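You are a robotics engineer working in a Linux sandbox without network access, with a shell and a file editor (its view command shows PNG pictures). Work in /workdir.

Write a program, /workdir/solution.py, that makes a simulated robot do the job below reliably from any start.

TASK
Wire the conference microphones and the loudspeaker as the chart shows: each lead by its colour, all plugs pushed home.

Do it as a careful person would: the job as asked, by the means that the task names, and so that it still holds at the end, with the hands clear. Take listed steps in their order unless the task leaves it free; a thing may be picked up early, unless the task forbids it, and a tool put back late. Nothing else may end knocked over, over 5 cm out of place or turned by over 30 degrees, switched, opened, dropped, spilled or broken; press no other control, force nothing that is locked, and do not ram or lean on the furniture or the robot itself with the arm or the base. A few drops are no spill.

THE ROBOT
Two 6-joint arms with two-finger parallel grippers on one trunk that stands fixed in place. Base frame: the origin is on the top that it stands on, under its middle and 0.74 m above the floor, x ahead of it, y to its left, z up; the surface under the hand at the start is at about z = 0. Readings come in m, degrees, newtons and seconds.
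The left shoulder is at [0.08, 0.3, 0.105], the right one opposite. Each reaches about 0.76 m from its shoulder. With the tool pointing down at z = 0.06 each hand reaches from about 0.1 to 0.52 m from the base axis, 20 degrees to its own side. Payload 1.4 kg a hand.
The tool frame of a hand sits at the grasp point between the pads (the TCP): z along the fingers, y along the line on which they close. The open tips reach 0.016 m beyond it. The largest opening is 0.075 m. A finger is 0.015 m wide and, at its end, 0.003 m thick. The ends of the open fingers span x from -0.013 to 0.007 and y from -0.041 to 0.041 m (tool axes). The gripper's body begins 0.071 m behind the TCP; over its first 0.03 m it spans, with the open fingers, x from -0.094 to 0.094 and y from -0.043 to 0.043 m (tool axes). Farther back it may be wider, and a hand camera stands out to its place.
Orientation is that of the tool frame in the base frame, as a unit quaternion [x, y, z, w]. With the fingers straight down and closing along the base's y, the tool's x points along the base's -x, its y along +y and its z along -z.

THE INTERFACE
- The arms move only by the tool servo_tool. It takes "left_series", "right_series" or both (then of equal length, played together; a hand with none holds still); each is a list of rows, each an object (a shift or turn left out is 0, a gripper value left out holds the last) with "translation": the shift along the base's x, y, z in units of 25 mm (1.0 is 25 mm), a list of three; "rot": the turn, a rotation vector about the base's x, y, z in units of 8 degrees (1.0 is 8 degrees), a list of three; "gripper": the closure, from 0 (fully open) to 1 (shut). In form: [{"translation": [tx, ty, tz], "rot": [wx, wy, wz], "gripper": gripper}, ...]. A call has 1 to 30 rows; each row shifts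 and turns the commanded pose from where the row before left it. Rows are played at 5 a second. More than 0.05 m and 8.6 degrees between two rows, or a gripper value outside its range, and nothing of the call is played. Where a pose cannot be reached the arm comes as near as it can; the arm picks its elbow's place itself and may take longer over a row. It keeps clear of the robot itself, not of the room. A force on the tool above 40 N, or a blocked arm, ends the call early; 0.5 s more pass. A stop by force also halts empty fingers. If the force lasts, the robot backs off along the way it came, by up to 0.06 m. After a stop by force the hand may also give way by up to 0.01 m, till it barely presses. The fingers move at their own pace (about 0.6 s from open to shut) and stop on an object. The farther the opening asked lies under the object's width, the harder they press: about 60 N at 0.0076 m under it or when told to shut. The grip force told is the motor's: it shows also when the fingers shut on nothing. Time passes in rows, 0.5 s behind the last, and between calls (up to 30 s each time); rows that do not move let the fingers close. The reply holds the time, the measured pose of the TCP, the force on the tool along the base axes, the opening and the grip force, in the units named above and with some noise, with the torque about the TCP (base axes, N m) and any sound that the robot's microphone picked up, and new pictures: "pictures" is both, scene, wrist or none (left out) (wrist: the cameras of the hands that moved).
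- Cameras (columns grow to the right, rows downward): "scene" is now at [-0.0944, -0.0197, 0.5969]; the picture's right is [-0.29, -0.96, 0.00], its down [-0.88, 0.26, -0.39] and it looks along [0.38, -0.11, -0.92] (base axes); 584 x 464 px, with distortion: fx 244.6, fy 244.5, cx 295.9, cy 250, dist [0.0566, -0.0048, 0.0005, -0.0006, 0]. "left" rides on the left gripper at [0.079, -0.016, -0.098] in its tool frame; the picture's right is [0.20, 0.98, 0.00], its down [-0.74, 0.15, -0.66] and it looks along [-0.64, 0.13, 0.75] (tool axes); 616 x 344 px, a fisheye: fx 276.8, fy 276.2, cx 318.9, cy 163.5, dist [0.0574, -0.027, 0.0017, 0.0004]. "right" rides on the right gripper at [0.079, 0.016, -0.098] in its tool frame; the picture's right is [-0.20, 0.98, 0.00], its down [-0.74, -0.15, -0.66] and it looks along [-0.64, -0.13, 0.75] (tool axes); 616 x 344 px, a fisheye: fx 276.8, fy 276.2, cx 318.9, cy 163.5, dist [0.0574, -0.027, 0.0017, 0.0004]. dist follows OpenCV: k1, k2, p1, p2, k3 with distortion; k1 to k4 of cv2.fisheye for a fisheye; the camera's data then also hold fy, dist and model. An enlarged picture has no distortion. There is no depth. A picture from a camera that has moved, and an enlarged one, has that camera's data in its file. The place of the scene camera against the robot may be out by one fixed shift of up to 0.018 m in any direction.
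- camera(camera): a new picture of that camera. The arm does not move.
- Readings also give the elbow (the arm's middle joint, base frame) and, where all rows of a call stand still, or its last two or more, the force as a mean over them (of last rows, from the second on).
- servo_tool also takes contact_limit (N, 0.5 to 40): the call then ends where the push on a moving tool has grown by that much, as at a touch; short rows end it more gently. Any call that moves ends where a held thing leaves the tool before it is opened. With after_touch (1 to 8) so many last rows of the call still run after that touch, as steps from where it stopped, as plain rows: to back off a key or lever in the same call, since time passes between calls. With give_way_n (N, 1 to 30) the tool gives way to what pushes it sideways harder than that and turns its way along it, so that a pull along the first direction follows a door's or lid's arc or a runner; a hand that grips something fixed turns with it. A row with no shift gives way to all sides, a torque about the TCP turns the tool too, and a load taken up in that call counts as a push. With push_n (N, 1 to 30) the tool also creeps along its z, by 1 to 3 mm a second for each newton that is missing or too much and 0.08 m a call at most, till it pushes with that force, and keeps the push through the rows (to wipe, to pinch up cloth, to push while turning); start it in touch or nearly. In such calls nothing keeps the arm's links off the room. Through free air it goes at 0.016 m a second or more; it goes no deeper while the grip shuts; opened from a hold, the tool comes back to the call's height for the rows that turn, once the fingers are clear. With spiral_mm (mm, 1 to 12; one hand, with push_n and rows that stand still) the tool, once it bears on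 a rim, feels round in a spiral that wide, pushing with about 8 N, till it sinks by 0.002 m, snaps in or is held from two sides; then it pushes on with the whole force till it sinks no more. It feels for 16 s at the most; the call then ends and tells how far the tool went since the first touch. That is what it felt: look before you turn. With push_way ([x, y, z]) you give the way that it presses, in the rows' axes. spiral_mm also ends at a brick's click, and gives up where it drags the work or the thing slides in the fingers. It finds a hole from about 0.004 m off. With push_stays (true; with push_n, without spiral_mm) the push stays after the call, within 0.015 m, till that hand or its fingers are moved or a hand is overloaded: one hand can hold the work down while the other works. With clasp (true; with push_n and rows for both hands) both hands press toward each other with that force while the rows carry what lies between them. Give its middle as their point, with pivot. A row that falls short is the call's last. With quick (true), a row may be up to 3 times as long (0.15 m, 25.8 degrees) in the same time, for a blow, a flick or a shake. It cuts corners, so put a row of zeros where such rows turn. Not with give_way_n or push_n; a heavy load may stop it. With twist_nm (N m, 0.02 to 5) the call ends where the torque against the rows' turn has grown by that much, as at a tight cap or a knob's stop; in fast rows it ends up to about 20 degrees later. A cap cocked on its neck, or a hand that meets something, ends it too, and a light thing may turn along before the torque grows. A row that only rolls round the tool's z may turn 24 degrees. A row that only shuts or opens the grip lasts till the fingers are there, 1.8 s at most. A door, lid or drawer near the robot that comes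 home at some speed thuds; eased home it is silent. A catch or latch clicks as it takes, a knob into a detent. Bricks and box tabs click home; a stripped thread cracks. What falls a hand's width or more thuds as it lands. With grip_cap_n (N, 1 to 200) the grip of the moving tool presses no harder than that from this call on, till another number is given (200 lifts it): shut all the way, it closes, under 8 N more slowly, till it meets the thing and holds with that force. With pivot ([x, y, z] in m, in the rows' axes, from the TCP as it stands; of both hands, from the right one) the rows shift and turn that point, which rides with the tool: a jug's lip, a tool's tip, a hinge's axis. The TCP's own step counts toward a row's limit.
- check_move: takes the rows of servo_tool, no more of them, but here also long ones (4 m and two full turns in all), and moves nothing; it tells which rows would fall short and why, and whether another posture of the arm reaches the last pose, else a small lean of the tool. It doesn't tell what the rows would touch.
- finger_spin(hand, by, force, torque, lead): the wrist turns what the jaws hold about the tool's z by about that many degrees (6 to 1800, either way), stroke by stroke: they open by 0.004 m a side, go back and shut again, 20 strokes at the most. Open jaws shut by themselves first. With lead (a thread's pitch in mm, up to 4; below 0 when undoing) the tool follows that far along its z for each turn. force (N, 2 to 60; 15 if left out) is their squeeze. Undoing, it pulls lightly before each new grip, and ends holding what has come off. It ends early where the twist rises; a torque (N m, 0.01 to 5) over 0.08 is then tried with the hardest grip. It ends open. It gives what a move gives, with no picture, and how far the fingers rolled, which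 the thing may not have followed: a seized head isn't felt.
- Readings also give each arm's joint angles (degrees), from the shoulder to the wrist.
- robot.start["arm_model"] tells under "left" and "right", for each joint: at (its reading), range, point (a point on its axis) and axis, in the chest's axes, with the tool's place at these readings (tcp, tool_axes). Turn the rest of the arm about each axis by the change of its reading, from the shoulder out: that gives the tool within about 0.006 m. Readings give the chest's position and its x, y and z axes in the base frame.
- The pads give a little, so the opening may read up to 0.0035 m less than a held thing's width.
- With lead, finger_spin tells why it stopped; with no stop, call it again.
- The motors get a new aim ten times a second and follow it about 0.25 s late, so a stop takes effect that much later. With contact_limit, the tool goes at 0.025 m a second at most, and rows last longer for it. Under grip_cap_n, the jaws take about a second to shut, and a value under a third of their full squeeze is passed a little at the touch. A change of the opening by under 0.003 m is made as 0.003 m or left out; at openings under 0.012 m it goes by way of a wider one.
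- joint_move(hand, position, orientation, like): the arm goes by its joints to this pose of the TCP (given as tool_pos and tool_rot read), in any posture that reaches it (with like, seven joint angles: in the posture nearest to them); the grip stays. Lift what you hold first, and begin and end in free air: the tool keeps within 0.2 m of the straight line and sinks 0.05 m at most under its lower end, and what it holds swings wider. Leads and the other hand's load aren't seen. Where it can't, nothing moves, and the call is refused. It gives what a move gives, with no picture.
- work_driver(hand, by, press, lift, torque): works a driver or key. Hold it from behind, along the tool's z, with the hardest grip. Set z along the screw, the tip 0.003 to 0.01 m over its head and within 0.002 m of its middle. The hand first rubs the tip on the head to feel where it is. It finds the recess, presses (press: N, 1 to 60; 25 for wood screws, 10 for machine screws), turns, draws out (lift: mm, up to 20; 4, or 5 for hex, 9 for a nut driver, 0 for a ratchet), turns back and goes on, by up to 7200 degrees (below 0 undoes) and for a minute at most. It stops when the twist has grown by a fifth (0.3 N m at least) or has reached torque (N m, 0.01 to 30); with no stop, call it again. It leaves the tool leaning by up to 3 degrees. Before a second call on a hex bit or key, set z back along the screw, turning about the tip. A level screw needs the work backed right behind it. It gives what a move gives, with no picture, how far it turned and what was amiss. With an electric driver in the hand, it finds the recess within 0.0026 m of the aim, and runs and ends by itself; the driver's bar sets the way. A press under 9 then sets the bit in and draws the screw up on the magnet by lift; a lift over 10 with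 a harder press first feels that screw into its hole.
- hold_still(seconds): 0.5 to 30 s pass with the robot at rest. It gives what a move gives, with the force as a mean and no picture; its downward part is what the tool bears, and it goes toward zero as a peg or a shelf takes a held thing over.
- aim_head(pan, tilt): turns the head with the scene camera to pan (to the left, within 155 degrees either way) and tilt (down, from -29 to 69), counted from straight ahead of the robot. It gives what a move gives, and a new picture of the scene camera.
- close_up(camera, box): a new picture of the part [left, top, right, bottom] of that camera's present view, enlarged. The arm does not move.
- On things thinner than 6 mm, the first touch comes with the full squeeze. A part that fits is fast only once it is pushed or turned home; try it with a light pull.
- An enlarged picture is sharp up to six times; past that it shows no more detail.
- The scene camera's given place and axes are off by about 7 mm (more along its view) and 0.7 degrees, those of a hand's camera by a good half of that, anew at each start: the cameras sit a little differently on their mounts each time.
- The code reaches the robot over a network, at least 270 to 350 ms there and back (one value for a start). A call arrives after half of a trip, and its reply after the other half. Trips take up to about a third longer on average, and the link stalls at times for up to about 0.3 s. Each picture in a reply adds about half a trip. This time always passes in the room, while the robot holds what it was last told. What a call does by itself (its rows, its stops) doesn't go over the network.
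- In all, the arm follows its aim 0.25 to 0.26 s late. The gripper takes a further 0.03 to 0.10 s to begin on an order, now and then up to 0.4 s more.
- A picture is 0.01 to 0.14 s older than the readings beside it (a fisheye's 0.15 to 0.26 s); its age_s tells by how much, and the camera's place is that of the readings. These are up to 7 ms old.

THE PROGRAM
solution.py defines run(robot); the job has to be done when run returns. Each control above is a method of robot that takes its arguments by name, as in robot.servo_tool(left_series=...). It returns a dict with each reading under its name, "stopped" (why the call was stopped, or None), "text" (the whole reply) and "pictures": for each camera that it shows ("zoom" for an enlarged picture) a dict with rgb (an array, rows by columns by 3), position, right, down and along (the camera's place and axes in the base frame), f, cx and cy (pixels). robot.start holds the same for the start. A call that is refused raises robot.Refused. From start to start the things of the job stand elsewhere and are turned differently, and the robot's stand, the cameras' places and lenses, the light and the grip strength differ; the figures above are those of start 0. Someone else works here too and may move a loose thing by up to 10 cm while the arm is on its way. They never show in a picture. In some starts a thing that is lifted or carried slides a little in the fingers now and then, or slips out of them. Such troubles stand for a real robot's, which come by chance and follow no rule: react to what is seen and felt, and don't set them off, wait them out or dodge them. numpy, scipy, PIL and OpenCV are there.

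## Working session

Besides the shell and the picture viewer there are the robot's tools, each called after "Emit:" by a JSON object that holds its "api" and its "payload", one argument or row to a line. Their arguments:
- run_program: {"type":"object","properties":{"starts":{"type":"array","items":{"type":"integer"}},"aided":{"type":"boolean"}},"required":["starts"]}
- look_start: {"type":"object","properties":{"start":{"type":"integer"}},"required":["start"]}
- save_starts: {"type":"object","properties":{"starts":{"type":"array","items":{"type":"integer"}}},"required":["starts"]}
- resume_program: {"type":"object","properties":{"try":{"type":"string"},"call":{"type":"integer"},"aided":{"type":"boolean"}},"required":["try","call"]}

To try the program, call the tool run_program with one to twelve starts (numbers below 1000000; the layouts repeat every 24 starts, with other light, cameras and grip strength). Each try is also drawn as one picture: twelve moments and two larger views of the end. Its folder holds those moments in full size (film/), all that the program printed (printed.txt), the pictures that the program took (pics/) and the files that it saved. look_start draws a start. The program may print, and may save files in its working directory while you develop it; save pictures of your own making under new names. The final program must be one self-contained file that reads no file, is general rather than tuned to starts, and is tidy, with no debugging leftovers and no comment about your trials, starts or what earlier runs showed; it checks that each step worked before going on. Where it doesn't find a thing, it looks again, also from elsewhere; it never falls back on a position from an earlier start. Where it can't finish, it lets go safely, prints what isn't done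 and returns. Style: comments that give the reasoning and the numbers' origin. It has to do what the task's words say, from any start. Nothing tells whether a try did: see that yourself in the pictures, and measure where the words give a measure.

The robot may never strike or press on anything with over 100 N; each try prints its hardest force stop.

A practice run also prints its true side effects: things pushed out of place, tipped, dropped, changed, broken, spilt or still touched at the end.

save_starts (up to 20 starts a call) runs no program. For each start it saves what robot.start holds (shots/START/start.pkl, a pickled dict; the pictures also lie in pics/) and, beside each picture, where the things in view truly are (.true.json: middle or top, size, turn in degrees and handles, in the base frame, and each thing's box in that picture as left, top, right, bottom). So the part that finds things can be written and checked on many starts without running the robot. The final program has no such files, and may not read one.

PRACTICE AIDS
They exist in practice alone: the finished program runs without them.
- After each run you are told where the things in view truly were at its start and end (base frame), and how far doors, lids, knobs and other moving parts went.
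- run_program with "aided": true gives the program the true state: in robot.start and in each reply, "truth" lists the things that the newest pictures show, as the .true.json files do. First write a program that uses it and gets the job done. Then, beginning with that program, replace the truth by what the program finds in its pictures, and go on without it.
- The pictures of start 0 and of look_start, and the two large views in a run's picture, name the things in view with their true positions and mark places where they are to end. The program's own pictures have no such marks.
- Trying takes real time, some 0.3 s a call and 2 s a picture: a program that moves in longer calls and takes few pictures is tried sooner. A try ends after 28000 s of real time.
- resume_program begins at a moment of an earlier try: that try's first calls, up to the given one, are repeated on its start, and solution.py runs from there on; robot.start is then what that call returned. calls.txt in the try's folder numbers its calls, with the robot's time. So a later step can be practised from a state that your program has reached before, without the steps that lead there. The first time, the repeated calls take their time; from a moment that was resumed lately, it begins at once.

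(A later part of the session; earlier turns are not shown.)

```bash
cd /workdir && cat src/30_view.py src/40_fit.py
```

```text
# ------------------------------------------------------------------------------------------------
# Pictures
# ------------------------------------------------------------------------------------------------

class View:
    """A picture with its camera's pose (x right, y down, z ahead), corrected by `fix`."""

    def __init__(self, picture, fix=np.eye(4)):
        self.rgb = np.asarray(picture["rgb"], np.float32)
        self.focus = picture["f"]
        self.centre = np.array([picture["cx"], picture["cy"]])
        self.size = np.array(self.rgb.shape[1::-1])
        self.bulge = np.ravel(picture.get("dist", (0, 0)))[:2]
        pose = shift(*picture["position"])
        pose[:3, :3] = np.column_stack([picture[axis] for axis in ("right", "down", "along")])
        self.pose = fix @ pose
        self.eye = self.pose[:3, 3]
        self.from_base = inverse(self.pose)

    def pixels(self, points):
        local = place(self.from_base, points)
        flat = local[..., :2] / np.maximum(local[..., 2:], 0.01)
        square = np.minimum((flat ** 2).sum(-1, keepdims=True), 4)
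        return self.centre + self.focus * flat * np.polyval([*self.bulge[::-1], 1], square)

    def rays(self, pixels):
        flat = (np.asarray(pixels) - self.centre) / self.focus
        rays = np.concatenate([flat, np.ones_like(flat[..., :1])], -1) @ self.pose[:3, :3].T
        return rays / length(rays)[..., None]

    def at_height(self, pixels, height):
        rays = self.rays(pixels)
        return self.eye + rays * (height - self.eye[Z]) / np.minimum(rays[..., 2:], -0.01)

    def scale(self, point):
        """Pixels to the metre at a point."""
        return self.focus / max(place(self.from_base, point)[Z], 0.01)

    def shows(self, pixels, border=2):
        return ((pixels >= border) & (pixels < self.size - border)).all(-1)


def sample(image, pixels):
    """An image's values at any array of pixel positions."""
    grid = np.asarray(pixels, np.float32).reshape(len(pixels), -1, 2)
    values = cv2.remap(image, grid, None, cv2.INTER_LINEAR, borderMode=cv2.BORDER_REPLICATE)
    return values.reshape(pixels.shape[:-1] + image.shape[2:])


def head_view(rig, point, radius, fix=np.eye(4)):
    """An enlarged picture of the head camera that shows `radius` metres round a point."""
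    wide = View(rig.cameras["scene"], fix)
    half = np.clip(radius * wide.scale(point), 20, 0.45 * wide.size[Y])
    middle = np.clip(wide.pixels(point), half, wide.size - half)
    box = np.r_[middle - half, middle + half].tolist()
    return View(rig.call("close_up", camera="scene", box=box)["pictures"]["zoom"], fix)


def hand_view(rig, hand, spread, rise=0.0):
    """An enlarged picture of a hand's camera, reaching `spread` radians to each side.

    The fingertips are about in its middle; `rise` shifts it toward where they point.
    """
    wide = View(rig.cameras[hand])
    half = min(spread * wide.focus, wide.size[Y] / 2 - 2)
    middle = np.clip(wide.centre - [0, rise * wide.focus], half, wide.size - half)
    box = np.r_[middle - half, middle + half].tolist()
    picture = rig.call("close_up", camera=hand, box=box)["pictures"]["zoom"]
    return View(picture, rig.tool(hand) @ rig.mount[hand] @ inverse(View(picture).pose))


FINGERTIP = np.array([[4.5, 1.7, 16.0]]) * MM  # the point of a finger that its camera sees foremost


def fingertip_pixels(view, backdrop):
    """The two fingertips, as what has come dark into the view since `backdrop`; right one first."""
    ratio = cv2.GaussianBlur((view.rgb.sum(2) + 9) / (backdrop.rgb.sum(2) + 9), (0, 0), 1.0)
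    ratio /= np.median(ratio[:len(ratio) // 4])  # no finger comes here: it shows the exposure
    labels, _ = ndimage.label(ndimage.binary_opening(ratio < 0.75, iterations=2))
    sizes = np.bincount(labels.ravel())[1:]
    tips = []
    for label in np.argsort(-sizes)[:2] + 1:
        rows, columns = np.nonzero(labels == label)
        width = np.sum(rows == rows.min() + 30)  # some 2.5 mm down, a tip is 2 to 3 mm wide
        if len(rows) > 5000 and rows.min() > 0 and 12 < width < 60:
            tips.append((columns[rows < rows.min() + 8].mean(), rows.min()))
    return np.array(sorted(tips, reverse=True)) if len(tips) == 2 else None


def fit_mount(sightings):
    """The hand camera's error that explains where the fingertips were seen at some openings."""
    def misfit(vector):
        unfix = inverse(from_vector(vector))
        pixels = [view.pixels(place(tool @ unfix, np.vstack(fingers(FINGERTIP, opening)))) - tips
                  for view, tool, opening, tips in sightings]
        # The robot's description puts the error at some 4 mm and 0.4 degrees.
        return np.r_[np.ravel(pixels), vector[:3] / (4 * MM), vector[3:] / (0.4 * DEG)]

    result = least_squares(misfit, np.zeros(6), x_scale=MM)
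    return from_vector(result.x) if np.abs(result.fun).max() < 5 else None
# ------------------------------------------------------------------------------------------------
# Finding a known shape's pose by laying its outline on the edges in a picture
# ------------------------------------------------------------------------------------------------

@dataclass
class Fit:
    pose: np.ndarray
    support: float  # the share of the visible outline that lies on a fitting edge; less if little shows


def hidden(view, points, solids):
    """Which points lie behind one of some convex solids, each given by its corners."""
    result = np.zeros(len(points), bool)
    for corners in solids:
        faces = ConvexHull(corners).equations
        at_eye = faces[:, :3] @ view.eye + faces[:, 3]
        change = (points - view.eye) @ faces[:, :3].T
        crossing = -at_eye / np.where(change == 0, 1e-12, change)
        enters = np.where(change < 0, crossing, 0).max(1)
        leaves = np.where(change >= 0, crossing, 1).min(1)
        result |= enters < leaves
    return result


def within(pixels, corners):
    """Which pixels lie inside a convex polygon."""
    across = (np.roll(corners, -1, axis=0) - corners)[:, ::-1] * [1, -1]
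    sides = pixels @ across.T - (corners * across).sum(1)
    return (sides >= 0).all(1) | (sides <= 0).all(1)


def along_loop(view, pose, loop, spacing=0.8 * MM):
    """Evenly spaced points round a convex loop, and their outward directions in the picture."""
    loop = np.vstack([loop, loop[:1]])
    pixels = view.pixels(place(pose, loop))
    sides = np.diff(pixels, axis=0)
    ends = np.r_[0, np.cumsum(length(sides))]
    marks = np.arange(0.1, ends[-1], max(spacing * view.scale(pose[:3, 3]), 1.5))
    side = np.searchsorted(ends, marks) - 1
    normals = sides[side, ::-1] * [1, -1] / length(sides[side])[:, None]
    normals *= np.sign(((pixels[side] - pixels.mean(0)) * normals).sum())
    return np.column_stack([np.interp(marks, ends, column) for column in loop.T]), normals


def find_edges(view, shape, pixels, normals, painted, reach, side):
    """The best edge across each outline point, up to `reach` pixels off, and its worth (0 to 1).

    Where a shape is `painted`, its `contrast` rates whether the colours `side` pixels to each side
    suit it.  Bare metal mirrors the room, so there any edge will do.  So does paint that is seen at
    a glancing angle, which is why an edge of the wrong colours still counts for something.
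    """
    steps = np.arange(-reach - side - 1, reach + side + 2)
    across = pixels[:, None] + steps[:, None] * normals[:, None]
    along = normals[:, None, ::-1] * [1, -1]
    colours = np.mean([sample(view.rgb, across + k * along) for k in (-1.5, 0, 1.5)], 0)
    # The root gives edges in the shade their due; on that scale, grain has slopes under 1.5.
    slope = length(ndimage.gaussian_filter1d(20 * np.sqrt(colours + 5), 1.0, axis=1, order=1))
    colours = ndimage.gaussian_filter1d(colours, 0.8, axis=1)
    suits = shape.contrast(colours[:, :-2 * side], colours[:, 2 * side:])
    worth = np.where(painted[:, None], 0.3 + 0.7 * suits, 1)
    steps, slope = steps[side:-side], slope[:, side:-side]
    peaks = slope >= ndimage.maximum_filter1d(slope, 3, axis=1)
    merit = peaks * np.sqrt(slope) * worth * (1 - 0.4 * (steps / reach) ** 2)
    best, each = merit[:, 1:-1].argmax(1) + 1, np.arange(len(pixels))
    before, at, after = (slope[each, best + k] for k in (-1, 0, 1))
    fraction = np.clip((after - before) / np.maximum(4 * at - 2 * before - 2 * after, 0.1), -1, 1)
    return (pixels + (steps[best] + fraction)[:, None] * normals,
            (worth * peaks)[each, best] * ramp(at, 1.5, 4))


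def fit_outline(view, shape, guess, doubt, reach, covers=(), expected=None, axes=np.eye(4)):
    """Move a shape from `guess` until its outline lies on edges, sought up to `reach` metres off.

    `doubt` says how far (three shifts in mm and three turns in degrees, along `axes`) the pose may
    be from what is `expected`; it settles what the picture leaves open.  `covers` are solids that
    may hide parts of the outline.
    """
    expected = guess if expected is None else expected
    leeway = np.kron(np.eye(2), axes[:3, :3].T @ expected[:3, :3])
    leeway /= (np.array(doubt) * np.repeat([MM, DEG], 3))[:, None]
    prior = leeway.T @ leeway
    vector = to_vector(inverse(expected) @ guess)
    scale = view.scale(guess[:3, 3])
    close = max(1.0, 0.15 * MM * scale)  # in pixels: how well the shapes are known
    side = max(3, int(MM * scale))  # clear of an edge's blur and of its rounded rim
    for span in np.geomspace(max(reach * scale, 3 * close), 3 * close, 6):
        pose = expected @ from_vector(vector)
        points, normals, painted = shape.outline(view, pose)
        pixels = view.pixels(place(pose, points))
        seen = view.shows(pixels) & ~hidden(view, place(pose, points), covers)
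        if np.sum(seen & painted) < 20:
            return Fit(guess, 0.0)
        points, normals, painted = points[seen], normals[seen], painted[seen]
        edges, worth = find_edges(view, shape, pixels[seen], normals, painted, int(span), side)
        worth[~painted] *= worth[painted].mean()  # metal alone does not tell whose plug it is

        def misses(trial):
            pixels = view.pixels(place(expected @ from_vector(trial), points))
            return ((pixels - edges) * normals).sum(1)

        for _ in range(3):  # Gauss-Newton, with stray edges weighed down
            miss = misses(vector)
            slopes = np.column_stack([misses(vector + step) - miss for step in 1e-5 * np.eye(6)])
            slopes /= 1e-5
            scatter = span / 3
            weights = worth / (scatter ** 2 + miss ** 2) * (np.abs(miss) < span)
            vector = vector - np.linalg.solve((slopes.T * weights) @ slopes + prior,
                                              (slopes.T * weights) @ miss + prior @ vector)
    on_edge = worth / (1 + (misses(vector) / (1.5 * close)) ** 2)
    support = np.average(on_edge, weights=1 + painted) * ramp(seen.mean(), 0, 0.5)
    return Fit(expected @ from_vector(vector), support)


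def locate(view, shape, guesses, doubt, reach, covers=(), axes=np.eye(4)):
    """The best fit of a shape that is turned like one of the guesses and within `reach` of it.

    Each guess's outline is slid over the picture; the few places where the colours on its two
    sides suit best are then fitted.
    """
    step = 1.5 * MM
    scale = view.scale(guesses[0][:3, 3])
    soft = cv2.GaussianBlur(view.rgb, (0, 0), 0.3 * step * scale)
    steps = np.arange(-round(reach / step), round(reach / step) + 1) * step
    slides = grid(steps, steps, 0)
    starts = []
    for guess in guesses:
        points, normals, painted = shape.outline(view, guess)
        if painted.sum() < 20:
            continue
        points, normals = points[painted][::2], normals[painted][::2]
        pixels = view.pixels(place(guess, points)) + scale * slides[..., None, :2]
        inside, outside = (sample(soft, pixels + way * step * scale * normals) for way in (-1, 1))
        merit = (shape.contrast(inside, outside) * view.shows(pixels)).mean(-1)
        peaks = (merit == ndimage.maximum_filter(merit, 5)) & (merit > 0.1)
        starts += [(value, guess, slide) for value, slide in zip(merit[peaks], slides[peaks])]
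    tries = 5 + len(guesses) // 20
    fits = [fit_outline(view, shape, shift(*view.pose[:3, :3] @ slide) @ guess, doubt, 2 * step,
                        covers, guess, axes)
            for _, guess, slide in sorted(starts, key=lambda start: -start[0])[:tries]]
    return max(fits, key=lambda fit: fit.support, default=Fit(guesses[0], 0.0))


def guesses_round(view, pose, depths, swings=(0,)):
    """A pose, also nearer and further (mm), and swung about the line of sight (degrees)."""
    middle = pose[:3, 3]
    ray = (middle - view.eye) / length(middle - view.eye)
    return np.array([from_vector(np.r_[middle + ray * depth * MM, ray * swing * DEG])
                     @ shift(*-middle) @ pose for depth in depths for swing in swings])


# ------------------------------------------------------------------------------------------------
# The plugs.  A plug's frame sits in the middle of its body: x toward the nose, y across its wide
# face.  The sizes (mm) were measured in enlarged pictures and with the gripper.
# ------------------------------------------------------------------------------------------------

def block(back, front, width, height, rounding=0.0):
    """The corners of a box with rounded edges, in metres."""
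    half = np.array([front - back, width, height]) / 2
    bulge = np.array([v for v in itertools.product(range(3), repeat=3) if 2 in v], float)
    corner = np.unique(half - rounding + rounding * bulge / length(bulge)[:, None], axis=0)
    signs = np.array(list(itertools.product((-1, 1), repeat=3)))
    return ((signs[:, None] * corner).reshape(-1, 3) + [(front + back) / 2, 0, 0]) * MM


def turned_part(*rings):
    """The corners of a round part, from its (x, radius) pairs, in metres."""
    angles = np.linspace(0, 2 * np.pi, 24, endpoint=False)
    return np.array([(x, r * np.cos(a), r * np.sin(a)) for x, r in rings for a in angles]) * MM


def tint(rgb, colour):
    """How strongly a pixel has a colour, whatever the light's strength: about 1 on a lead.

    The grey room comes to 0.25 under the strongest colour casts, and a plug's face that is seen
    at a glancing angle fades to 0.5.
    """
    r, g, b = np.moveaxis(rgb / (rgb.sum(-1, keepdims=True) + 15), -1, 0)
    if colour == "red":
        return (r - g) / 0.48
    if colour == "blue":
        return (b - r) / 0.4
    if colour == "yellow":
        return (np.minimum(r, g) - b) / 0.33
    return 1 - ramp(np.ptp([r, g, b], axis=0), 0.12, 0.2)


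PLUG_FACE, PLUG_TAIL, PLUG_RADIUS = 14.5 * MM, -24.4 * MM, 7.5 * MM  # the same on all plugs


class Plug:
    """The shape of a lead's plugs: a round jack on the white lead, flat ones on the others."""

    def __init__(self, colour, jaws=()):
        self.colour = colour
        self.jaws = jaws  # the fingers that hold it, as solids in its frame
        self.is_round = colour == "white"
        if self.is_round:
            self.body = turned_part((-14.5, 6.0), (-12.5, 7.5), (14.5, 7.5))
            self.nose = turned_part((14.5, 3.1), (42.2, 3.1), (43.7, 1.6))
        else:
            self.body = block(-14.5, 14.5, 17, 15, 2.15)
            self.nose = np.vstack([block(14.5, 25.3, 11.75, 8), block(25.3, 27.5, 11.15, 3.6)])
        self.boot = turned_part((-24.4, 3.2), (-14.5, 5.0))
        self.corners = np.vstack([self.body, self.boot, self.nose])
        self.tip = self.nose[:, X].max()
        self.alike = np.arange(0, 360, 10 if self.is_round else 180)  # rolls that change nothing

    def turns(self, yaws, dips, rolls):
        """All combinations of some angles (degrees); a round plug looks the same at any roll."""
        yaw, dip, roll = choices(yaws, dips, [0] if self.is_round else rolls) * DEG
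        return turn(Z, yaw) @ turn(Y, dip) @ turn(X, roll)

    def outline(self, view, pose):
        """Points on the outlines of body, boot and nose, their normals, and which are painted."""
        parts = [self.body, self.boot, self.nose]
        hulls = [cv2.convexHull(np.float32(view.pixels(place(pose, part))), returnPoints=False)
                 for part in parts]
        loops = [part[hull[:, 0]] for part, hull in zip(parts, hulls)]
        nose_on = place(inverse(pose), view.eye)[X] > PLUG_FACE
        pieces = []
        for part, loop in zip(parts, loops):
            points, normals = along_loop(view, pose, loop)
            outside = view.pixels(place(pose, points)) + 2 * normals
            free = points[:, X] > PLUG_TAIL + 0.1 * MM  # the cable goes on from there
            free &= ~hidden(view, place(pose, points), [place(pose, jaw) for jaw in self.jaws])
            for other, other_loop in zip(parts, loops):
                # Where two parts overlap, only the step between metal and paint shows.
                if other is not part and (part if nose_on else other) is not self.nose:
                    free &= ~within(outside, view.pixels(place(pose, other_loop)))
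            pieces.append((points[free], normals[free], np.full(free.sum(), part is not self.nose)))
        return tuple(np.concatenate(piece) for piece in zip(*pieces))

    def contrast(self, inside, outside):
        own, beyond = tint(inside, self.colour), tint(outside, self.colour)
        if not self.is_round:
            return ramp(own, 0.25, 0.5) * (1 - ramp(beyond / np.maximum(own, 0.25), 0.35, 0.75))
        # White is told by being lighter than its background, though its shaded side may be darker.
        step = np.log((inside.sum(-1) + 9) / (outside.sum(-1) + 9))
        return own * np.max([1 - beyond, ramp(step, 0, 0.25), 0.5 * ramp(-step, 0, 0.15)], 0)


def lead_mask(view, colour, scale):
    """The pixels that have a lead's colour; `scale` is the view's pixels to the metre."""
    rgb = cv2.GaussianBlur(view.rgb, (0, 0), 1.0)
    mask = tint(rgb, colour) > 0.5
    if colour == "white":  # a white lead is some 1.5 times as light as the table round it
        light = rgb.mean(-1).astype(np.uint8)
        mask &= light > 1.2 * cv2.medianBlur(light, min(int(0.04 * scale), 120) * 2 + 1)
    return mask


def plug_spots(view, colour, scale):
    """The pixels at the middles of patches of a lead's colour that are too thick for its cable."""
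    mask = ndimage.binary_closing(lead_mask(view, colour, scale),  # bridges glints on the edges
                                  iterations=int(1.5 * MM * scale) + 1)
    depth = ndimage.distance_transform_edt(mask)
    labels, count = ndimage.label(depth > 4 * MM * scale)
    spots = [ndimage.center_of_mass(depth ** 2, labels, label)[::-1]
             for label in range(1, count + 1) if np.sum(labels == label) < (0.04 * scale) ** 2]
    return np.reshape(spots, (-1, 2))


def fit_loose_plug(view, plug, pixel, level):
    """The pose of a plug that is seen at a pixel and rests on a level.

    Mostly it lies flat.  A cable that rises from it lifts its tail, and a twisted one rolls it.
    """
    def best_fit(dips, rolls, doubt):
        poses = plug.turns(range(0, 360, 15), dips, rolls)
        heights = level - place(poses, plug.corners)[..., Z].min(1)
        poses[:, :3, 3] = view.at_height(pixel, heights[:, None])
        return locate(view, plug, poses, doubt, 4.5 * MM)

    flat = best_fit([0], [0], (20, 20, 1, 3, 3, 15))
    if not 0.3 < flat.support < 0.88:
        return flat
    return clearly_better(flat, best_fit((5, 25, 50, 80), (0, -30, 30), (20, 20, 1, 10, 10, 15)))


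def clearly_better(likely, other):
    """Of two fits the likely one, unless the other is better by more than chance makes it."""
    return other if other.support > likely.support + 0.07 else likely


def seek_plug(view, plug, guess, covers, reach, enough):
    """A plug's pose close to a guess; the search widens until the support is `enough`."""
    doubt = (20, 20, 20, 5, 5, 5)
    guesses = guesses_round(view, guess, (0, -18, 18), (0, -10, 10))
    fit = locate(view, plug, guesses if reach > 0.02 else guesses[:1], doubt, reach, covers)
    if fit.support < 0.5:
        guesses = guesses_round(view, guess, range(-40, 41, 20), (0, -15, 15))
        fit = clearly_better(fit, locate(view, plug, guesses, doubt, 1.7 * reach, covers))
    turns = plug.turns((0, -18, 18), (0, -10, 10, -22, 22, -40, 40), (0, -30, 30))
    for _ in range(3):
        if fit.support >= enough:
            break
        guesses = (guesses_round(view, fit.pose, (0, -18, 18))[:, None] @ turns).reshape(-1, 4, 4)
        turned = locate(view, plug, guesses, (20, 20, 20, 15, 15, 15), 0.009, covers)
        if clearly_better(fit, turned) is fit:
            break
        fit = turned
    return fit
```

```bash
cd /workdir && cat build.sh exp/dbg.py exp/e19.py exp/e20.py exp/e21.py exp/e18.py exp/e16.py; cat nn.sh summ.py rep.py; ls; ls runs | tail -20
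```

```text
#!/bin/bash
# ./build.sh            -> final solution.py
# ./build.sh a.py b.py  -> solution.py with the dev layers appended
cd /workdir
python3 - "$@" <<'P'
import sys,glob
lib='\n\n\n'.join(open(f).read().strip('\n') for f in sorted(glob.glob('src/*.py')))+'\n'
open('lib.py','w').write(lib)
s=lib+''.join('\n\n'+open(f).read() for f in sys.argv[1:])
compile(s,'solution.py','exec')
open('solution.py','w').write(s)
P
import pickle,time
np.set_printoptions(precision=1,suppress=True,linewidth=200)
LOG=[]
_logf=None
def dump(e):
    global _logf
    if _logf is None: _logf=open('log.pkl','wb')
    pickle.dump(e,_logf);_logf.flush()
def note(*a):
    with open('notes.txt','a') as f: print('[%d]'%len(LOG),*a,file=f)
_call=Rig.call
def _c(s,control,**k):
    r=_call(s,control,**k)
    e=dict(name=control,k=k,told={h:q.copy() for h,q in s.told.items()},r={a:b for a,b in s.reading.items() if a!='pictures'},pics=list(r['pictures']),mount=dict(s.mount),truth=r.get('truth'))
    LOG.append(control);e['n']=len(LOG);dump(e)
    known=('t','left_','right_','chest','head','stopped','text','pictures','truth')
    ex={a:b for a,b in r.items() if not (a in known or a.startswith(known[1:5]) or 'joints allow' in a or 'stops so far' in a)}
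    if control=='servo_tool' and (ex or r['stopped']): note('EXTRA',r['stopped'],ex)
    return r
Rig.call=_c
_follow=Rig.follow
def _f(s,hand,path,*a,**k):
    q0=s.joints(hand);lag=s.lag[hand].copy()
    r=_follow(s,hand,path,*a,**k)
    dump(dict(name='follow',n=len(LOG),hand=hand,q0=q0,path=path,q1=s.joints(hand),lag=lag))
    return r
Rig.follow=_f
import os,sys
_NP=[0]
def _draw(view,shape,pose,text,covers=(),half=.04,size=300):
    c=view.pixels(pose[:3,3]);h=half*view.scale(pose[:3,3])
    if isinstance(shape,(Unit,Chart)) or h>view.size[0]/2: c=view.size/2;h=view.size[0]/2
    k=size/(2*h);off=c-h
    im=cv2.warpAffine(cv2.GaussianBlur(view.rgb,(0,0),max(.3,.3/k)),np.array([[k,0,(-off[0]+.5)*k-.5],[0,k,(-off[1]+.5)*k-.5]]),(size,size))
    im=np.clip(im*1.25,0,255).astype(np.uint8)
    P,n,_=shape.outline(view,pose);H=hidden(view,place(pose,P),covers)
    for p,hh in zip((view.pixels(place(pose,P))-off+.5)*k-.5,H):
        x,y=int(round(p[0])),int(round(p[1]))
        if 0<=x<size and 0<=y<size: im[y,x]=(255,0,255) if hh else (0,255,0)
    cv2.putText(im,text,(2,12),0,.45,(255,255,255))
    os.makedirs('f',exist_ok=True);_NP[0]+=1
    cv2.imwrite('fit_%03d_%d.jpg'%(len(LOG),_NP[0]),im[:,:,::-1],[cv2.IMWRITE_JPEG_QUALITY,95,cv2.IMWRITE_JPEG_SAMPLING_FACTOR,cv2.IMWRITE_JPEG_SAMPLING_FACTOR_444])
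U6=np.repeat([MM,DEG],3)
_locate=locate
def locate(view,shape,guesses,doubt,reach,covers=(),*a,**k):
    f=_locate(view,shape,guesses,doubt,reach,covers,*a,**k)
    dump(dict(name='locate',n=len(LOG),shape=getattr(shape,'colour',None) or getattr(shape,'name','CHART'),guesses=guesses,doubt=doubt,reach=reach,covers=covers,cam=view.pose,pose=f.pose,support=f.support,by=sys._getframe(1).f_code.co_name))
    if view.eye[0]>0:
        _draw(view,shape,f.pose,'%d %.2f'%(len(LOG),f.support),covers)
        note('  fit %.2f'%f.support,to_vector(inverse(guesses[0])@f.pose)/U6)
    return f
def wrapm(cls,name,show=False):
    fn=getattr(cls,name)
    def w(s,*a,**k):
        note(name,*[x for x in a if isinstance(x,(str,tuple))],'t=%.0f'%s.rig.reading['t'])
        r=fn(s,*a,**k)
        if show: note('  ->',r)
        return r
    setattr(cls,name,w)
def checkpoint(job,**extra):
    d=lambda o:{k:v for k,v in o.__dict__.items() if k not in('rig','bench','robot','units','hands','lookout','plug')}
    st=dict(rig=d(job.rig),units={n:u.pose for n,u in job.bench.units.items()},bench=d(job.bench),job=d(job),hands=d(job.hands),lookout=d(job.lookout),plug=job.hands.plug and job.hands.plug.colour,extra=extra)
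    pickle.dump(st,open('ck%d.pkl'%len(LOG),'wb'));note('CHECKPOINT')
def restore(robot,file):
    st=pickle.load(open(file,'rb'));job=Job.__new__(Job);job.rig=Rig.__new__(Rig);job.rig.__dict__.update(st['rig']);job.rig.robot=robot
    job.bench=Bench();job.bench.__dict__.update(st['bench']);job.__dict__.update(st['job'])
    job.hands=Hands(job.rig,job.bench);job.lookout=Lookout(job.rig,job.bench);job.hands.__dict__.update(st['hands']);job.lookout.__dict__.update(st['lookout'])
    job.hands.plug=st['plug'] and Plug(st['plug'])
    for n,p in st['units'].items(): job.bench.units[n].pose=p
    LOG.extend([0]*int(file.split('ck')[-1][:-4]))
    return job,st['extra']
for _n in ('pass_to','let_go','lay_down','lay_out','travel_together'): wrapm(Hands,_n)
_pick=Hands.pick
def _pk(s,pick,plan):
    g=pick.grasp;note('pick',pick.hand,pick.part,'cost %.1f lean %d'%(pick.cost,round(np.arctan2(g[0,2],-g[0,0])/DEG)),'t=%.0f'%s.rig.reading['t']);return _pick(s,pick,plan)
Hands.pick=_pk
def eul(p): return '%s(%d,%d,%d)'%(np.round(p[:3,3]*1e3).astype(int),*Rotation.from_matrix(p[:3,:3]).as_euler('ZYX',degrees=True))
_take=Hands.take
def _t(s,hand,pose,part):
    h0=inverse(s.rig.tool(hand))@pose
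    try: _take(s,hand,pose,part)
    finally: note('take',hand,part,'%.1f'%(s.rig.opening(hand)*1e3),h0[:3,3]*1e3,'lean %.0f'%(np.arctan2(h0[2,0],-h0[0,0])/DEG))
Hands.take=_t
_las=Plugging.look
def _l(s,*a,**k):
    r=_las(s,*a,**k)
    P=inverse(s.unit.pose)@s.rig.tool(s.hand)@s.hands.held[s.hand]
    note('   tip',r,'axis',P[:2,0]/DEG,'yaw %.1f'%(np.arctan2(P[1,1],P[0,1])/DEG));return r
Plugging.look=_l
_ih=Plugging.is_home
def _ihh(s):
    r=_ih(s);note('HOME' if r else 'NOT HOME',s.key,'t=%.0f'%s.rig.reading['t']);return r
Plugging.is_home=_ihh
wrapm(Plugging,'run')
_press=Rig.press
def _p(s,hand,point,force):
    _press(s,hand,point,force);note('   press %.0f'%length(force),s.reading.get(hand+'_force'),'z %.1f'%(s.tool(hand)[2,3]*1e3))
Rig.press=_p
_connect=Lead.connect
LIMIT=[1e9]
class Enough(Exception): pass
_li=Lead.__init__
def _lii(s,job,colour):
    checkpoint(job);note('CONNECT',colour,'t=%.0f'%job.rig.reading['t'])
    if job.rig.reading['t']>LIMIT[0]: raise Enough()
    _li(s,job,colour)
Lead.__init__=_lii
def _cn(s):
    try: _connect(s)
    except Setback as e:
        note('SETBACK',str(e)[:110]);shot(s,s.front,'setback');raise
Lead.connect=_cn
_ffe=Lead.fetch_far_end
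def _ff(s,w):
    try: _ffe(s,w)
    except Setback as e:
        note('SETBACK far',str(e)[:110]);shot(s,s.front,'setback');raise
Lead.fetch_far_end=_ff
def shot(job,p,name,r=.3):
    v=job.lookout.view(p+[0,0,.05],r);cv2.imwrite('%s_%03d.jpg'%(name,len(LOG)),v.rgb[:,:,::-1].astype(np.uint8))
_lp=Lookout.loose_plugs
def _lpp(s,*a,**k):
    r=_lp(s,*a,**k);note('loose',*[eul(p) for p in r]);return r
Lookout.loose_plugs=_lpp
_rv=Lookout.review
def _rvv(s,unit):
    P=unit.pose.copy();n=set(s.bench.plugged);_rv(s,unit);d,a=gap(P,unit.pose)
    if d==0 or d>.006 or a>3*DEG or n!=set(s.bench.plugged): note('REVIEW',unit.name,'%.0f mm %.0f deg'%(d*1e3,a/DEG),n-set(s.bench.plugged))
Lookout.review=_rvv
_work=Job.work
def _wk(s):
    try: _work(s)
    except Enough: pass
    finally:
        note('END',len(s.bench.plugged),'t=%.0f'%s.rig.reading['t']);shot(s,s.bench.row[:3,3],'end',.36)
Job.work=_wk
import builtins
def print(*a,**k):
    if 'file' in k: builtins.print(*a,**k)
    else: note('PRINT',*a)
# one lead only, chosen by the start's numbers; extra head pictures
LIMIT[0]=100
_rk=Job.rank
def _rank(s,c):
    k=int(abs(s.rig.robot.start['left_tool_pos'][0])*1e4)%4
    return (c!=COLOURS[k],)+_rk(s,c)
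Job.rank=_rank
# extra head pictures
_JOB=[]
_ji=Job.__init__
def _jii(s,r): _ji(s,r);_JOB.append(s)
Job.__init__=_jii
_en=Plugging.enter
def _enn(s,*a):
    shot(_JOB[0],s.unit.pose[:3,3]-[.05,0,0],'aim',.2);return _en(s,*a)
Plugging.enter=_enn
LIMIT[0]=100
def readlog(d):
    out=[]
    with open(d+'/log.pkl','rb') as f:
        while True:
            try: out.append(pickle.load(f))
            except EOFError: return out
def trials(self,hand,key,cases):
    rig,plug=self.rig,self.plug
    unit=replace(self.bench.units[key[0]]);nose=plug.tip-PLUG_FACE
    _, seat = plan_seat(self.bench, hand, plug, key, inverse(self.held[hand]))
    def tool_at(x,y,z,tilt):
        return unit.socket(key[1])@shift(x*MM,y*MM,z*MM)@turn(Y,tilt*DEG)@shift(z=nose)@seat@inverse(self.held[hand])
    def tip(): return place(inverse(unit.socket(key[1]))@rig.tool(hand)@self.held[hand],[plug.tip,0,0])/MM
    def ax(): return (inverse(unit.pose)@rig.tool(hand)@self.held[hand])[:2,0]/DEG
    def go(keys,dx,dy):
        keys=np.array(keys,float)
        x,z,t,fx,fz=[np.interp(np.arange(keys[-1,0])+1,keys[:,0],c) for c in keys.T[1:]]
        r=rig.stroke(hand,tool_at(x+dx,dy,z,t),self.tip(hand),fx[:,None]*unit.pose[:3,0]-fz[:,None]*unit.pose[:3,2])
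        self.look_at_socket(hand,unit);return '%s %s %s'%(tip(),ax(),r.get(hand+'_mean force'))
    self.look_at_socket(hand,unit,first=True)
    for mode,tilt,F,dx,dy in cases:
        x0={'f':-4,'b':3.5}[mode]
        for k in range(3):
            rig.glide(hand,tool_at(dx+x0,dy,5,tilt),.008);self.look_at_socket(hand,unit)
            if length(tip()[:2]-[dx+x0,dy])<1.5: break
        t0=tip()
        if mode=='f':
            a=go([(0,-4,t0[2],tilt,0,0),(4,-4,0,tilt,0,0),(6,-4,-1,tilt,F-1,F),(20,7,-2,tilt,F-1,F)],dx,dy)
            b=go([(0,7,-2,tilt,0,F),(6,3,-8,0,0,F+2)],dx,dy)
        else:
            a=go([(0,3.5,t0[2],tilt,0,0),(4,3.5,0,tilt,0,0),(6,3.5,-1,tilt,-1,F),(20,-8,-2,tilt,-F,F)],dx,dy)
            b=go([(0,-8,-2,tilt,-F,F),(8,-2,-6,0,0,F+2)],dx,dy)
        note('CASE',(mode,tilt,F,dx,dy),t0,'->',a,'->',b)
        rig.press(hand,self.tip(hand),np.zeros(3))
        for k in range(3):
            rig.glide(hand,shift(z=.014)@rig.tool(hand),.004);self.look_at_socket(hand,unit)
            if tip()[2]>1: break
OFF=((-1.7,0),(-4,0),(1.3,0),(-1.7,2),(-1.7,-2))
CASES=[('b',t,F,dx,dy) for t,F in ((-5,3),(0,3)) for dx,dy in OFF]
def run(robot):
    d='/workdir/runs/026_start5'
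    job,x=restore(robot,d+'/ck87.pkl');L=readlog(d);rig=job.rig
    rig.reading=robot.start
    rig.told=[e for e in L if e['n']==142 and 'told' in e][0]['told']
    rig.lag['left']=[e for e in L if e['n']<=142 and e['name']=='follow' and e['hand']=='left'][-1]['lag']
    e=[e for e in L if e['n']==138 and e['name']=='locate' and e['shape']=='red'][0]
    r=[e for e in L if e['n']==138 and 'told' in e][0]['r']
    T=shift(*r['left_tool_pos']);T[:3,:3]=Rotation.from_quat(r['left_tool_rot']).as_matrix()
    job.hands.hold('left',inverse(T)@e['pose'])
    trials(job.hands,'left',('CONTROL','MICS'),CASES)
for a in "${@:2}"; do IFS=: read s a b <<< "$a"; echo -n "== $s: "; awk -F'[][]' -v a=$a -v b=$b '$2>=a && $2<=b' runs/$1_start$s/notes.txt | grep -v -e ' fit ' -e CHECKP | sed -E 's/ +/ /g; s/^\[[0-9]+\] press ([0-9]+) \[[^]]*\] z /p\1:/; s/ yaw.*//; s/\[ /[/g; s/EXTRA stopped in row [0-9]+ \([a-z ]+\): the//' | cut -c1-60 | tr '\n' ' '; echo; done
import sys,glob,re
for d in sorted(glob.glob('/workdir/runs/'+sys.argv[1]+'*'),key=lambda d:int(d.split('start')[1])):
    out='== %s L%d'%(d.split('start')[1],int(d.split('start')[1])%24);cur=None
    for l in open(d+'/notes.txt'):
        m=re.match(r'\[(\d+)\] (.*)',l)
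        if not m: continue
        n,t=m.groups()
        if t.startswith('CONNECT') or t.startswith('END'):
            if cur:
                if re.fullmatch('P.>>OP.TIH>IH',steps) and not res: out+=' %s ok'%cur
                elif steps or res: out+='\n   %s %s %s\n  '%(cur,steps,res)
            if t.startswith('END'): out+=' '+t;cur=None;continue
            cur=n+':'+t[8];steps='';res=''
        elif t.startswith('pick'): steps+='P'+t[5]
        elif t.startswith('pass_to'): steps+='>'
        elif t.startswith('lay_out'): steps+='O'
        elif t.startswith('travel_tog'): steps+='T'
        elif t.startswith('run'): steps+='I'
        elif t.startswith('lay_down'): steps+='L'
        elif t.startswith('NOT HOME'): steps+='n'
        elif t.startswith('HOME'): steps+='H'
        elif t.startswith('SETBACK'): res+=' [%s] '%n+t[8:70].replace('the ','')
        elif t.startswith('EXTRA') and cur:
            if 'pop' in t: steps+='(pop%s)'%n
            elif 'thud' in t: steps+='(thud%s)'%n
            if not t.startswith('EXTRA None'): steps+='!'+n
        elif t.startswith('REVIEW') and 'set()' not in t: res+=' '+t
        elif t.startswith('PRINT') and 'Setback' not in t and 'Not done' not in t: out+='\n   '+t[:100]
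    print(out.replace('\n  \n','\n'))
def rep(p,a,b,n=1):
    s=open(p).read();assert a in s,(p,a[:60]);open(p,'w').write(s.replace(a,b) if n==0 else s.replace(a,b,n))
def between(p,a,b,new):
    s=open(p).read();i=s.index(a);j=s.index(b,i+1) if b else len(s);open(p,'w').write(s[:i]+new+s[j:])
bad.py
big.py
blk.py
build.sh
ci.py
dev.py
drift.py
ends.py
exp
fits.py
lib.py
lo.py
nn.sh
old
pics
pr.py
refit.py
rep.py
runs
sb.py
sheet.py
shots
solution.py
src
src_v1
src_v2
start0
summ.py
sweeps.py
t10.py
t11.py
t12.py
t13.py
t14.py
t15.py
t16.py
t17.py
t18.py
t19.py
t20.py
t21.py
t22.py
t23.py
t24.py
t25.py
t3.py
t30.py
t31.py
t32.py
t33.py
t5.py
t6.py
t7.py
t8.py
t9.py
truthlib.py
tx.py
v
zz.py
031_start56
031_start58
031_start59
031_start61
031_start63
031_start71
031_start92
032_start0
032_start1
032_start20
033_start0
033_start3
034_start0
034_start1
034_start2
034_start20
034_start23
034_start3
034_start5
034_start9
```

View /workdir/start0/pics/000_scene.png

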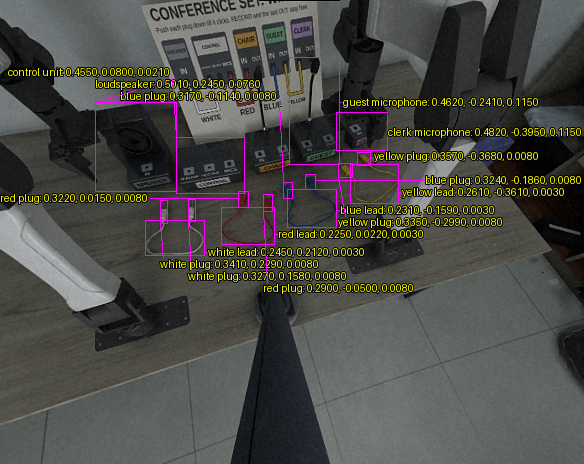

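```bash
cd /workdir && python3 summ.py 034
```

```text
== 0 L0
   28:b Pr>>OPlTI!111H>I!154H 
   END 2 t=328
== 1 L1
   28:y Pr>>OOPlTInnnnLL  [74] far yellow plug cannot be got at [146] yellow plug does not snap into GUEST OUT
   END 0 t=339
== 2 L2
   28:b Pr>>OPlTLL  [84] hands are in each other's way
   END 0 t=195
== 3 L3
   28:b Pr>>OPlTLL  [88] there is no free way for right arm
   END 0 t=210
== 5 L5
   28:r Pl>>OOOPrTI!120H>L  [69] far red plug cannot be got at [77] far red plug cannot be got at [148] left arm does not reach
   END 1 t=359
== 9 L9
   28:b Pr>>OPlTI!102H>L  [111] hands cannot meet
   END 1 t=247
== 20 L20
   31:w Pl>L  [57] plug has moved away from right hand
   END 0 t=139
== 23 L23
   31:y Pl>>OOPrOPrTI!124!129H>I!166H  [69] far yellow plug cannot be got at [79] far right hand cannot get at yellow plug
   END 2 t=389
```

```bash
cd /workdir && cat lo.py sb.py zz.py fits.py ci.py pr.py | head -150
```

```text
import sys,re
from dev import *
from lib import *
np.set_printoptions(precision=0,suppress=True,linewidth=200)
for d in sorted(glob.glob('/workdir/runs/%s*'%sys.argv[1])):
    L=readlog(d);N=[re.match(r'\[(\d+)\] (.*)',l).groups() for l in open(d+'/notes.txt') if l.startswith('[')]
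    for i,(n,t) in enumerate(N):
        if t.startswith('lay_out'):
            hs=[e for e in L if e['name']=='hold_still' and e['n']>int(n)]
            if not hs: continue
            f=next(e for e in L if e['name']=='follow' and e['n']>hs[0]['n']);h=f['hand']
            T0,T1=tool_pose(h,f['q0']),tool_pose(h,f['q1'])
            lo=next((t for _,t in N[i:] if t.startswith('loose')),'');v=[float(x) for x in re.findall(r'-?\d+',lo)]
            u=(T1-T0)[:2,3];u/=length(u);s='%s %s %s top %s end %s way %.0f cam %.0f'%(d[-8:],n,h[0],T0[:3,3]*1e3,T1[:3,3]*1e3,np.arctan2(-u[1],-u[0])/DEG,wrap(heading(T1)-np.arctan2(u[1],u[0]))/DEG)
            if v:
                e=np.array(v[:2])-T0[:2,3]*1e3;s+=' | along %.0f side %.0f turn %.0f dist %.0f'%(e@u,u[0]*e[1]-u[1]*e[0],wrap(v[3]*DEG-np.arctan2(-u[1],-u[0]))/DEG,length(np.array(v[:2])-T1[:2,3]*1e3))
            print(s)
import sys
from dev import *
ims=[]
for a in sys.argv[2:]:
    s,n=a.split(':');d=glob.glob(f'/workdir/runs/{sys.argv[1]}_start{s}')[0]
    f=min(glob.glob(d+'/setback_*.jpg'),key=lambda f:abs(int(f.split('_')[-1][:-4])-int(n)))
    im=cv2.imread(f)[:,:,::-1].copy();h=len(im);im=cv2.resize(im[h//6:-h//6,h//6:-h//6],(400,400));cv2.putText(im,a,(5,20),0,.7,(0,255,0),2);ims.append(im)
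tile(ims,4,'v/a.png')
# zz.py RUN crop start:n ... : raw hand pictures, middle crop
import sys
from dev import *
ims=[];C={};f=float(sys.argv[2])
for a in sys.argv[3:]:
    s,n=a.split(':');d=f'/workdir/runs/{sys.argv[1]}_start{s}'
    if d not in C: C[d]=[e for e in readlog(d) if e['name']=='close_up']
    e=min(C[d],key=lambda e:abs(e['n']-int(n)));im=load(e['file'])['rgb'];h=len(im);k=int(h*(1-f)/2)
    im=np.clip(cv2.resize(im[k:h-k,k:h-k],(400,400),interpolation=cv2.INTER_CUBIC)*1.3,0,255).astype(np.uint8);cv2.putText(im,'%s:%d'%(s,e['n']),(5,20),0,.6,(0,255,0),2);ims.append(im)
tile(ims,4,'v/a.png')
import sys
from dev import *
d=glob.glob('/workdir/runs/'+sys.argv[1]+'*')[0];a,b=(int(sys.argv[2]),int(sys.argv[3])) if len(sys.argv)>2 else (0,1e9)
F=sorted(glob.glob(d+'/fit_*.jpg'),key=lambda f:[int(x) for x in os.path.basename(f)[4:-4].split('_')])
F=[f for f in F if a<=int(os.path.basename(f).split('_')[1])<=b]
sc=float(sys.argv[4]) if len(sys.argv)>4 else 1
tile([cv2.imread(f)[:,:,::-1] for f in F],min(len(F),int(5/sc)),'/workdir/v/a.png',sc)
# per look in close_in: plug pose in tool frame + tool z + force
import sys,lib,numpy as np;np.set_printoptions(precision=1,suppress=True)
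from dev import *
from lib import *
d=glob.glob('/workdir/runs/'+sys.argv[1])[0];a,b=int(sys.argv[2]),int(sys.argv[3])
L=readlog(d);cu=None;last={}
for e in L:
    if not a<=e['n']<=b: continue
    if e['name']=='close_up': cu=e
    if e['name']=='follow':
        h=e['hand'];G=tool_pose(h,e['path'][-1]);T=tool_pose(h,e['q1'])
        print(e['n'],'move miss',(T-G)[:3,3]*1e3,'%.1fdeg'%(gap(T,G)[1]/DEG),'tcp',T[:3,3]*1e3,'pitch %.0f'%(np.arccos(-T[2,2])/DEG))
    if e['name']=='locate' and cu and cu['k']['camera']!='scene':
        h=cu['k']['camera'];T=toolof(cu,h);P=inverse(T)@e['pose']
        print(e['n'],'   fit %.2f'%e['support'],P[:3,3]*1e3,'ax',P[:3,0]*100,'z %.1f'%(e['pose'][2,3]*1e3),'dip %.0f'%(-np.arcsin(e['pose'][2,0])/DEG),'F',cu['r'][h+'_force'])
import sys,re
from dev import *
from lib import *
np.set_printoptions(precision=1,suppress=True,linewidth=200)
for a in sys.argv[1:]:
    d,x,y=a.split(':');L=[e for e in readlog('runs/'+d) if 'r' in e];print(a)
    for a,e in zip(L,L[1:]):
        if e['name']!='servo_tool' or not int(x)<=e['n']<=int(y): continue
        h='left' if 'left_series' in e['k'] else 'right';q=joints_for(h,toolof(a if e['r']['stopped'] else e,h))
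        print(e['n'],(e['told'][h]-q)/DEG,np.array(e['r'][h+'_force']),np.array(e['r'][h+'_wrist_torque'])*10,toolof(e,h)[:3,3]*1e3,'B' if e['r']['stopped'] else '',e['r'].get('heard',''))
```

```bash
cd /workdir && python3 summ.py 031 | cut -c1-150 | head -120
```

```text
== 48 L0
   28:( Pl>>IH 
   93:( Pl>>IH 
   162:( Pr>>IH 
   PRINT GUEST IN: the right hand does not get to the plug
   226:( Pr  [237] right hand does not get to plug
   PRINT GUEST IN: neither hand can get at the blue plug
   245:(   [246] neither hand can get at blue plug
   PRINT GUEST IN: stopped in row 9 (right hand): the force on the tool passed its limit at 42 N (the r
   253:( Pr!257  [257] stopped in row 9 (right hand): force on tool passed it
   265:( Pr>>IH 
   335:( Pr>>I!381n!404H 
   PRINT CLERK IN: the right hand does not get to the plug
   413:( Pr  [424] right hand does not get to plug
   PRINT CLERK IN: the right hand does not get to the plug
   433:( Pr  [461] right hand does not get to plug
   PRINT CLERK IN: the right hand does not get to the plug
   470:( Pr  [490] right hand does not get to plug
   PRINT CLERK IN: the right hand does not get to the plug
   499:( Pr  [519] right hand does not get to plug
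   PRINT CONTROL SPEAKER: the right hand does not get to the plug
   528:( Pr!548  [545] right hand does not get to plug
   PRINT CONTROL SPEAKER: the right hand does not get to the plug
   555:( Pr  [570] right hand does not get to plug
   PRINT CONTROL SPEAKER: the right hand does not get to the plug
   579:( Pr  [596] right hand does not get to plug
   PRINT CONTROL SPEAKER: the right hand does not get to the plug
   605:( Pr  [624] right hand does not get to plug
   PRINT SPEAKER IN: the right camera does not show SPEAKER
   633:( PrIL  [656] right camera does not show SPEAKER
   PRINT SPEAKER IN: the left hand does not get to the plug
   669:( Pl  [683] left hand does not get to plug
   PRINT SPEAKER IN: stopped in row 3 (left hand): the force on the tool passed its limit at 46 N (the 
   691:( Pl!707  [707] stopped in row 3 (left hand): force on tool passed its
   PRINT SPEAKER IN: the white plug does not snap into SPEAKER IN
   716:( PrInn!763n!783nL  [786] white plug does not snap into SPEAKER IN
   PRINT CLERK IN: neither hand can get at the yellow plug
   798:(   [808] neither hand can get at yellow plug
   PRINT CLERK IN: the right hand does not get to the plug
   815:( Pr  [835] right hand does not get to plug
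   PRINT CLERK IN: stopped in row 3 (right hand): the force on the tool passed its limit at 40 N (the r
   844:( Pr!852  [852] stopped in row 3 (right hand): force on tool passed it
   PRINT CLERK IN: the right hand does not get to the plug
   860:( Pr!875  [872] right hand does not get to plug
   881:( PrL 
   PRINT CONTROL SPEAKER: the right hand does not get to the plug
   902:( Pr  [919] right hand does not get to plug
   PRINT CONTROL SPEAKER: the right hand does not get to the plug
   928:( Pr  [941] right hand does not get to plug
   950:( PrL 
   981:( PlL 
   PRINT SPEAKER IN: the left hand does not get to the plug
   1007:( Pl!1029  [1027] left hand does not get to plug
   PRINT SPEAKER IN: servo_tool was refused: row 11 steps farther than a row can; nothing moved
   1036:( Pl  [1038] servo_tool was refused: row 11 steps farther than a row can; n
   PRINT SPEAKER IN: servo_tool was refused: row 12 steps farther than a row can; nothing moved
   1046:( Pl  [1048] servo_tool was refused: row 12 steps farther than a row can; n
   END 5 t=2210
== 49 L1
   28:( Pr> 
   END 0 t=93
== 50 L2
   28:( Pl>>IH 
   PRINT CONTROL MICS: the left camera does not show the red plug
   88:( Pl  [105] left camera does not show red plug
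   PRINT CONTROL MICS: the right hand does not get to the plug
   113:( Pr  [125] right hand does not get to plug
   PRINT CONTROL MICS: the right hand does not get to the plug
   134:( Pr  [153] right hand does not get to plug
   PRINT CONTROL MICS: the left hand does not get to the plug
   162:( Pl  [188] left hand does not get to plug
   196:( Pr>>IH 
   255:( Pr>>IH 
   310:( Pr>>IH 
   371:( Pr>>IH 
   PRINT CONTROL SPEAKER: the left hand does not get to the plug
   447:( Pl  [461] left hand does not get to plug
   PRINT CONTROL SPEAKER: the left hand does not get to the plug
   469:( Pl  [485] left hand does not get to plug
   PRINT CONTROL SPEAKER: the left hand does not get to the plug
   493:( Pl  [509] left hand does not get to plug
   PRINT CONTROL SPEAKER: the left hand does not get to the plug
   517:( Pl  [531] left hand does not get to plug
   PRINT SPEAKER IN: stopped in row 3 (left hand): the force on the tool passed its limit at 52 N (the 
   539:( Pl!555  [555] stopped in row 3 (left hand): force on tool passed its
   PRINT SPEAKER IN: stopped in row 5 (left hand): the force on the tool passed its limit at 47 N (the 
   563:( Pl!579  [579] stopped in row 5 (left hand): force on tool passed its
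   PRINT SPEAKER IN: the left hand does not get to the plug
   587:( Pl  [604] left hand does not get to plug
   PRINT SPEAKER IN: the left hand does not get to the plug
   612:( Pl  [629] left hand does not get to plug
   PRINT CONTROL MICS: the left hand does not get to the plug
   637:( Pl  [657] left hand does not get to plug
   PRINT CONTROL MICS: the right hand does not get to the plug
   665:( Pr  [684] right hand does not get to plug
   PRINT CONTROL MICS: the hands cannot meet
   693:( PlL  [719] hands cannot meet
   PRINT CONTROL MICS: the left hand shut on 19.3 mm, not on a plug's body
   730:( Pl  [745] left hand shut on 19.3 mm, not on a plug's body
   PRINT CONTROL SPEAKER: the left hand does not get to the plug
   755:( Pl  [770] left hand does not get to plug
   PRINT CONTROL SPEAKER: the left hand does not get to the plug
   778:( Pl  [799] left hand does not get to plug
   PRINT CONTROL SPEAKER: the left camera does not show CONTROL
   807:( PlInnL  [848] left camera does not show CONTROL
   PRINT CONTROL SPEAKER: the left hand does not get to the plug
   860:( Pl  [874] left hand does not get to plug
   PRINT SPEAKER IN: the left hand does not get to the plug
   882:( Pl  [902] left hand does not get to plug
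   PRINT SPEAKER IN: the left hand does not get to the plug
   910:( Pl  [926] left hand does not get to plug
   PRINT SPEAKER IN: the left hand does not get to the plug
   934:( Pl  [950] left hand does not get to plug
   PRINT SPEAKER IN: the left hand does not get to the plug
   958:( Pl  [974] left hand does not get to plug
   END 5 t=1994
== 52 L4
   28:( Pr>>IH 
   PRINT CONTROL MICS: the right camera does not show the red plug
   98:( Pr  [109] right camera does not show red plugTraceback (most recent call last):
  File "/workdir/summ.py", line 29, in <module>
    print(out.replace('\n  \n','\n'))
    ~~~~~^^^^^^^^^^^^^^^^^^^^^^^^^^^^
BrokenPipeError: [Errno 32] Broken pipe
```

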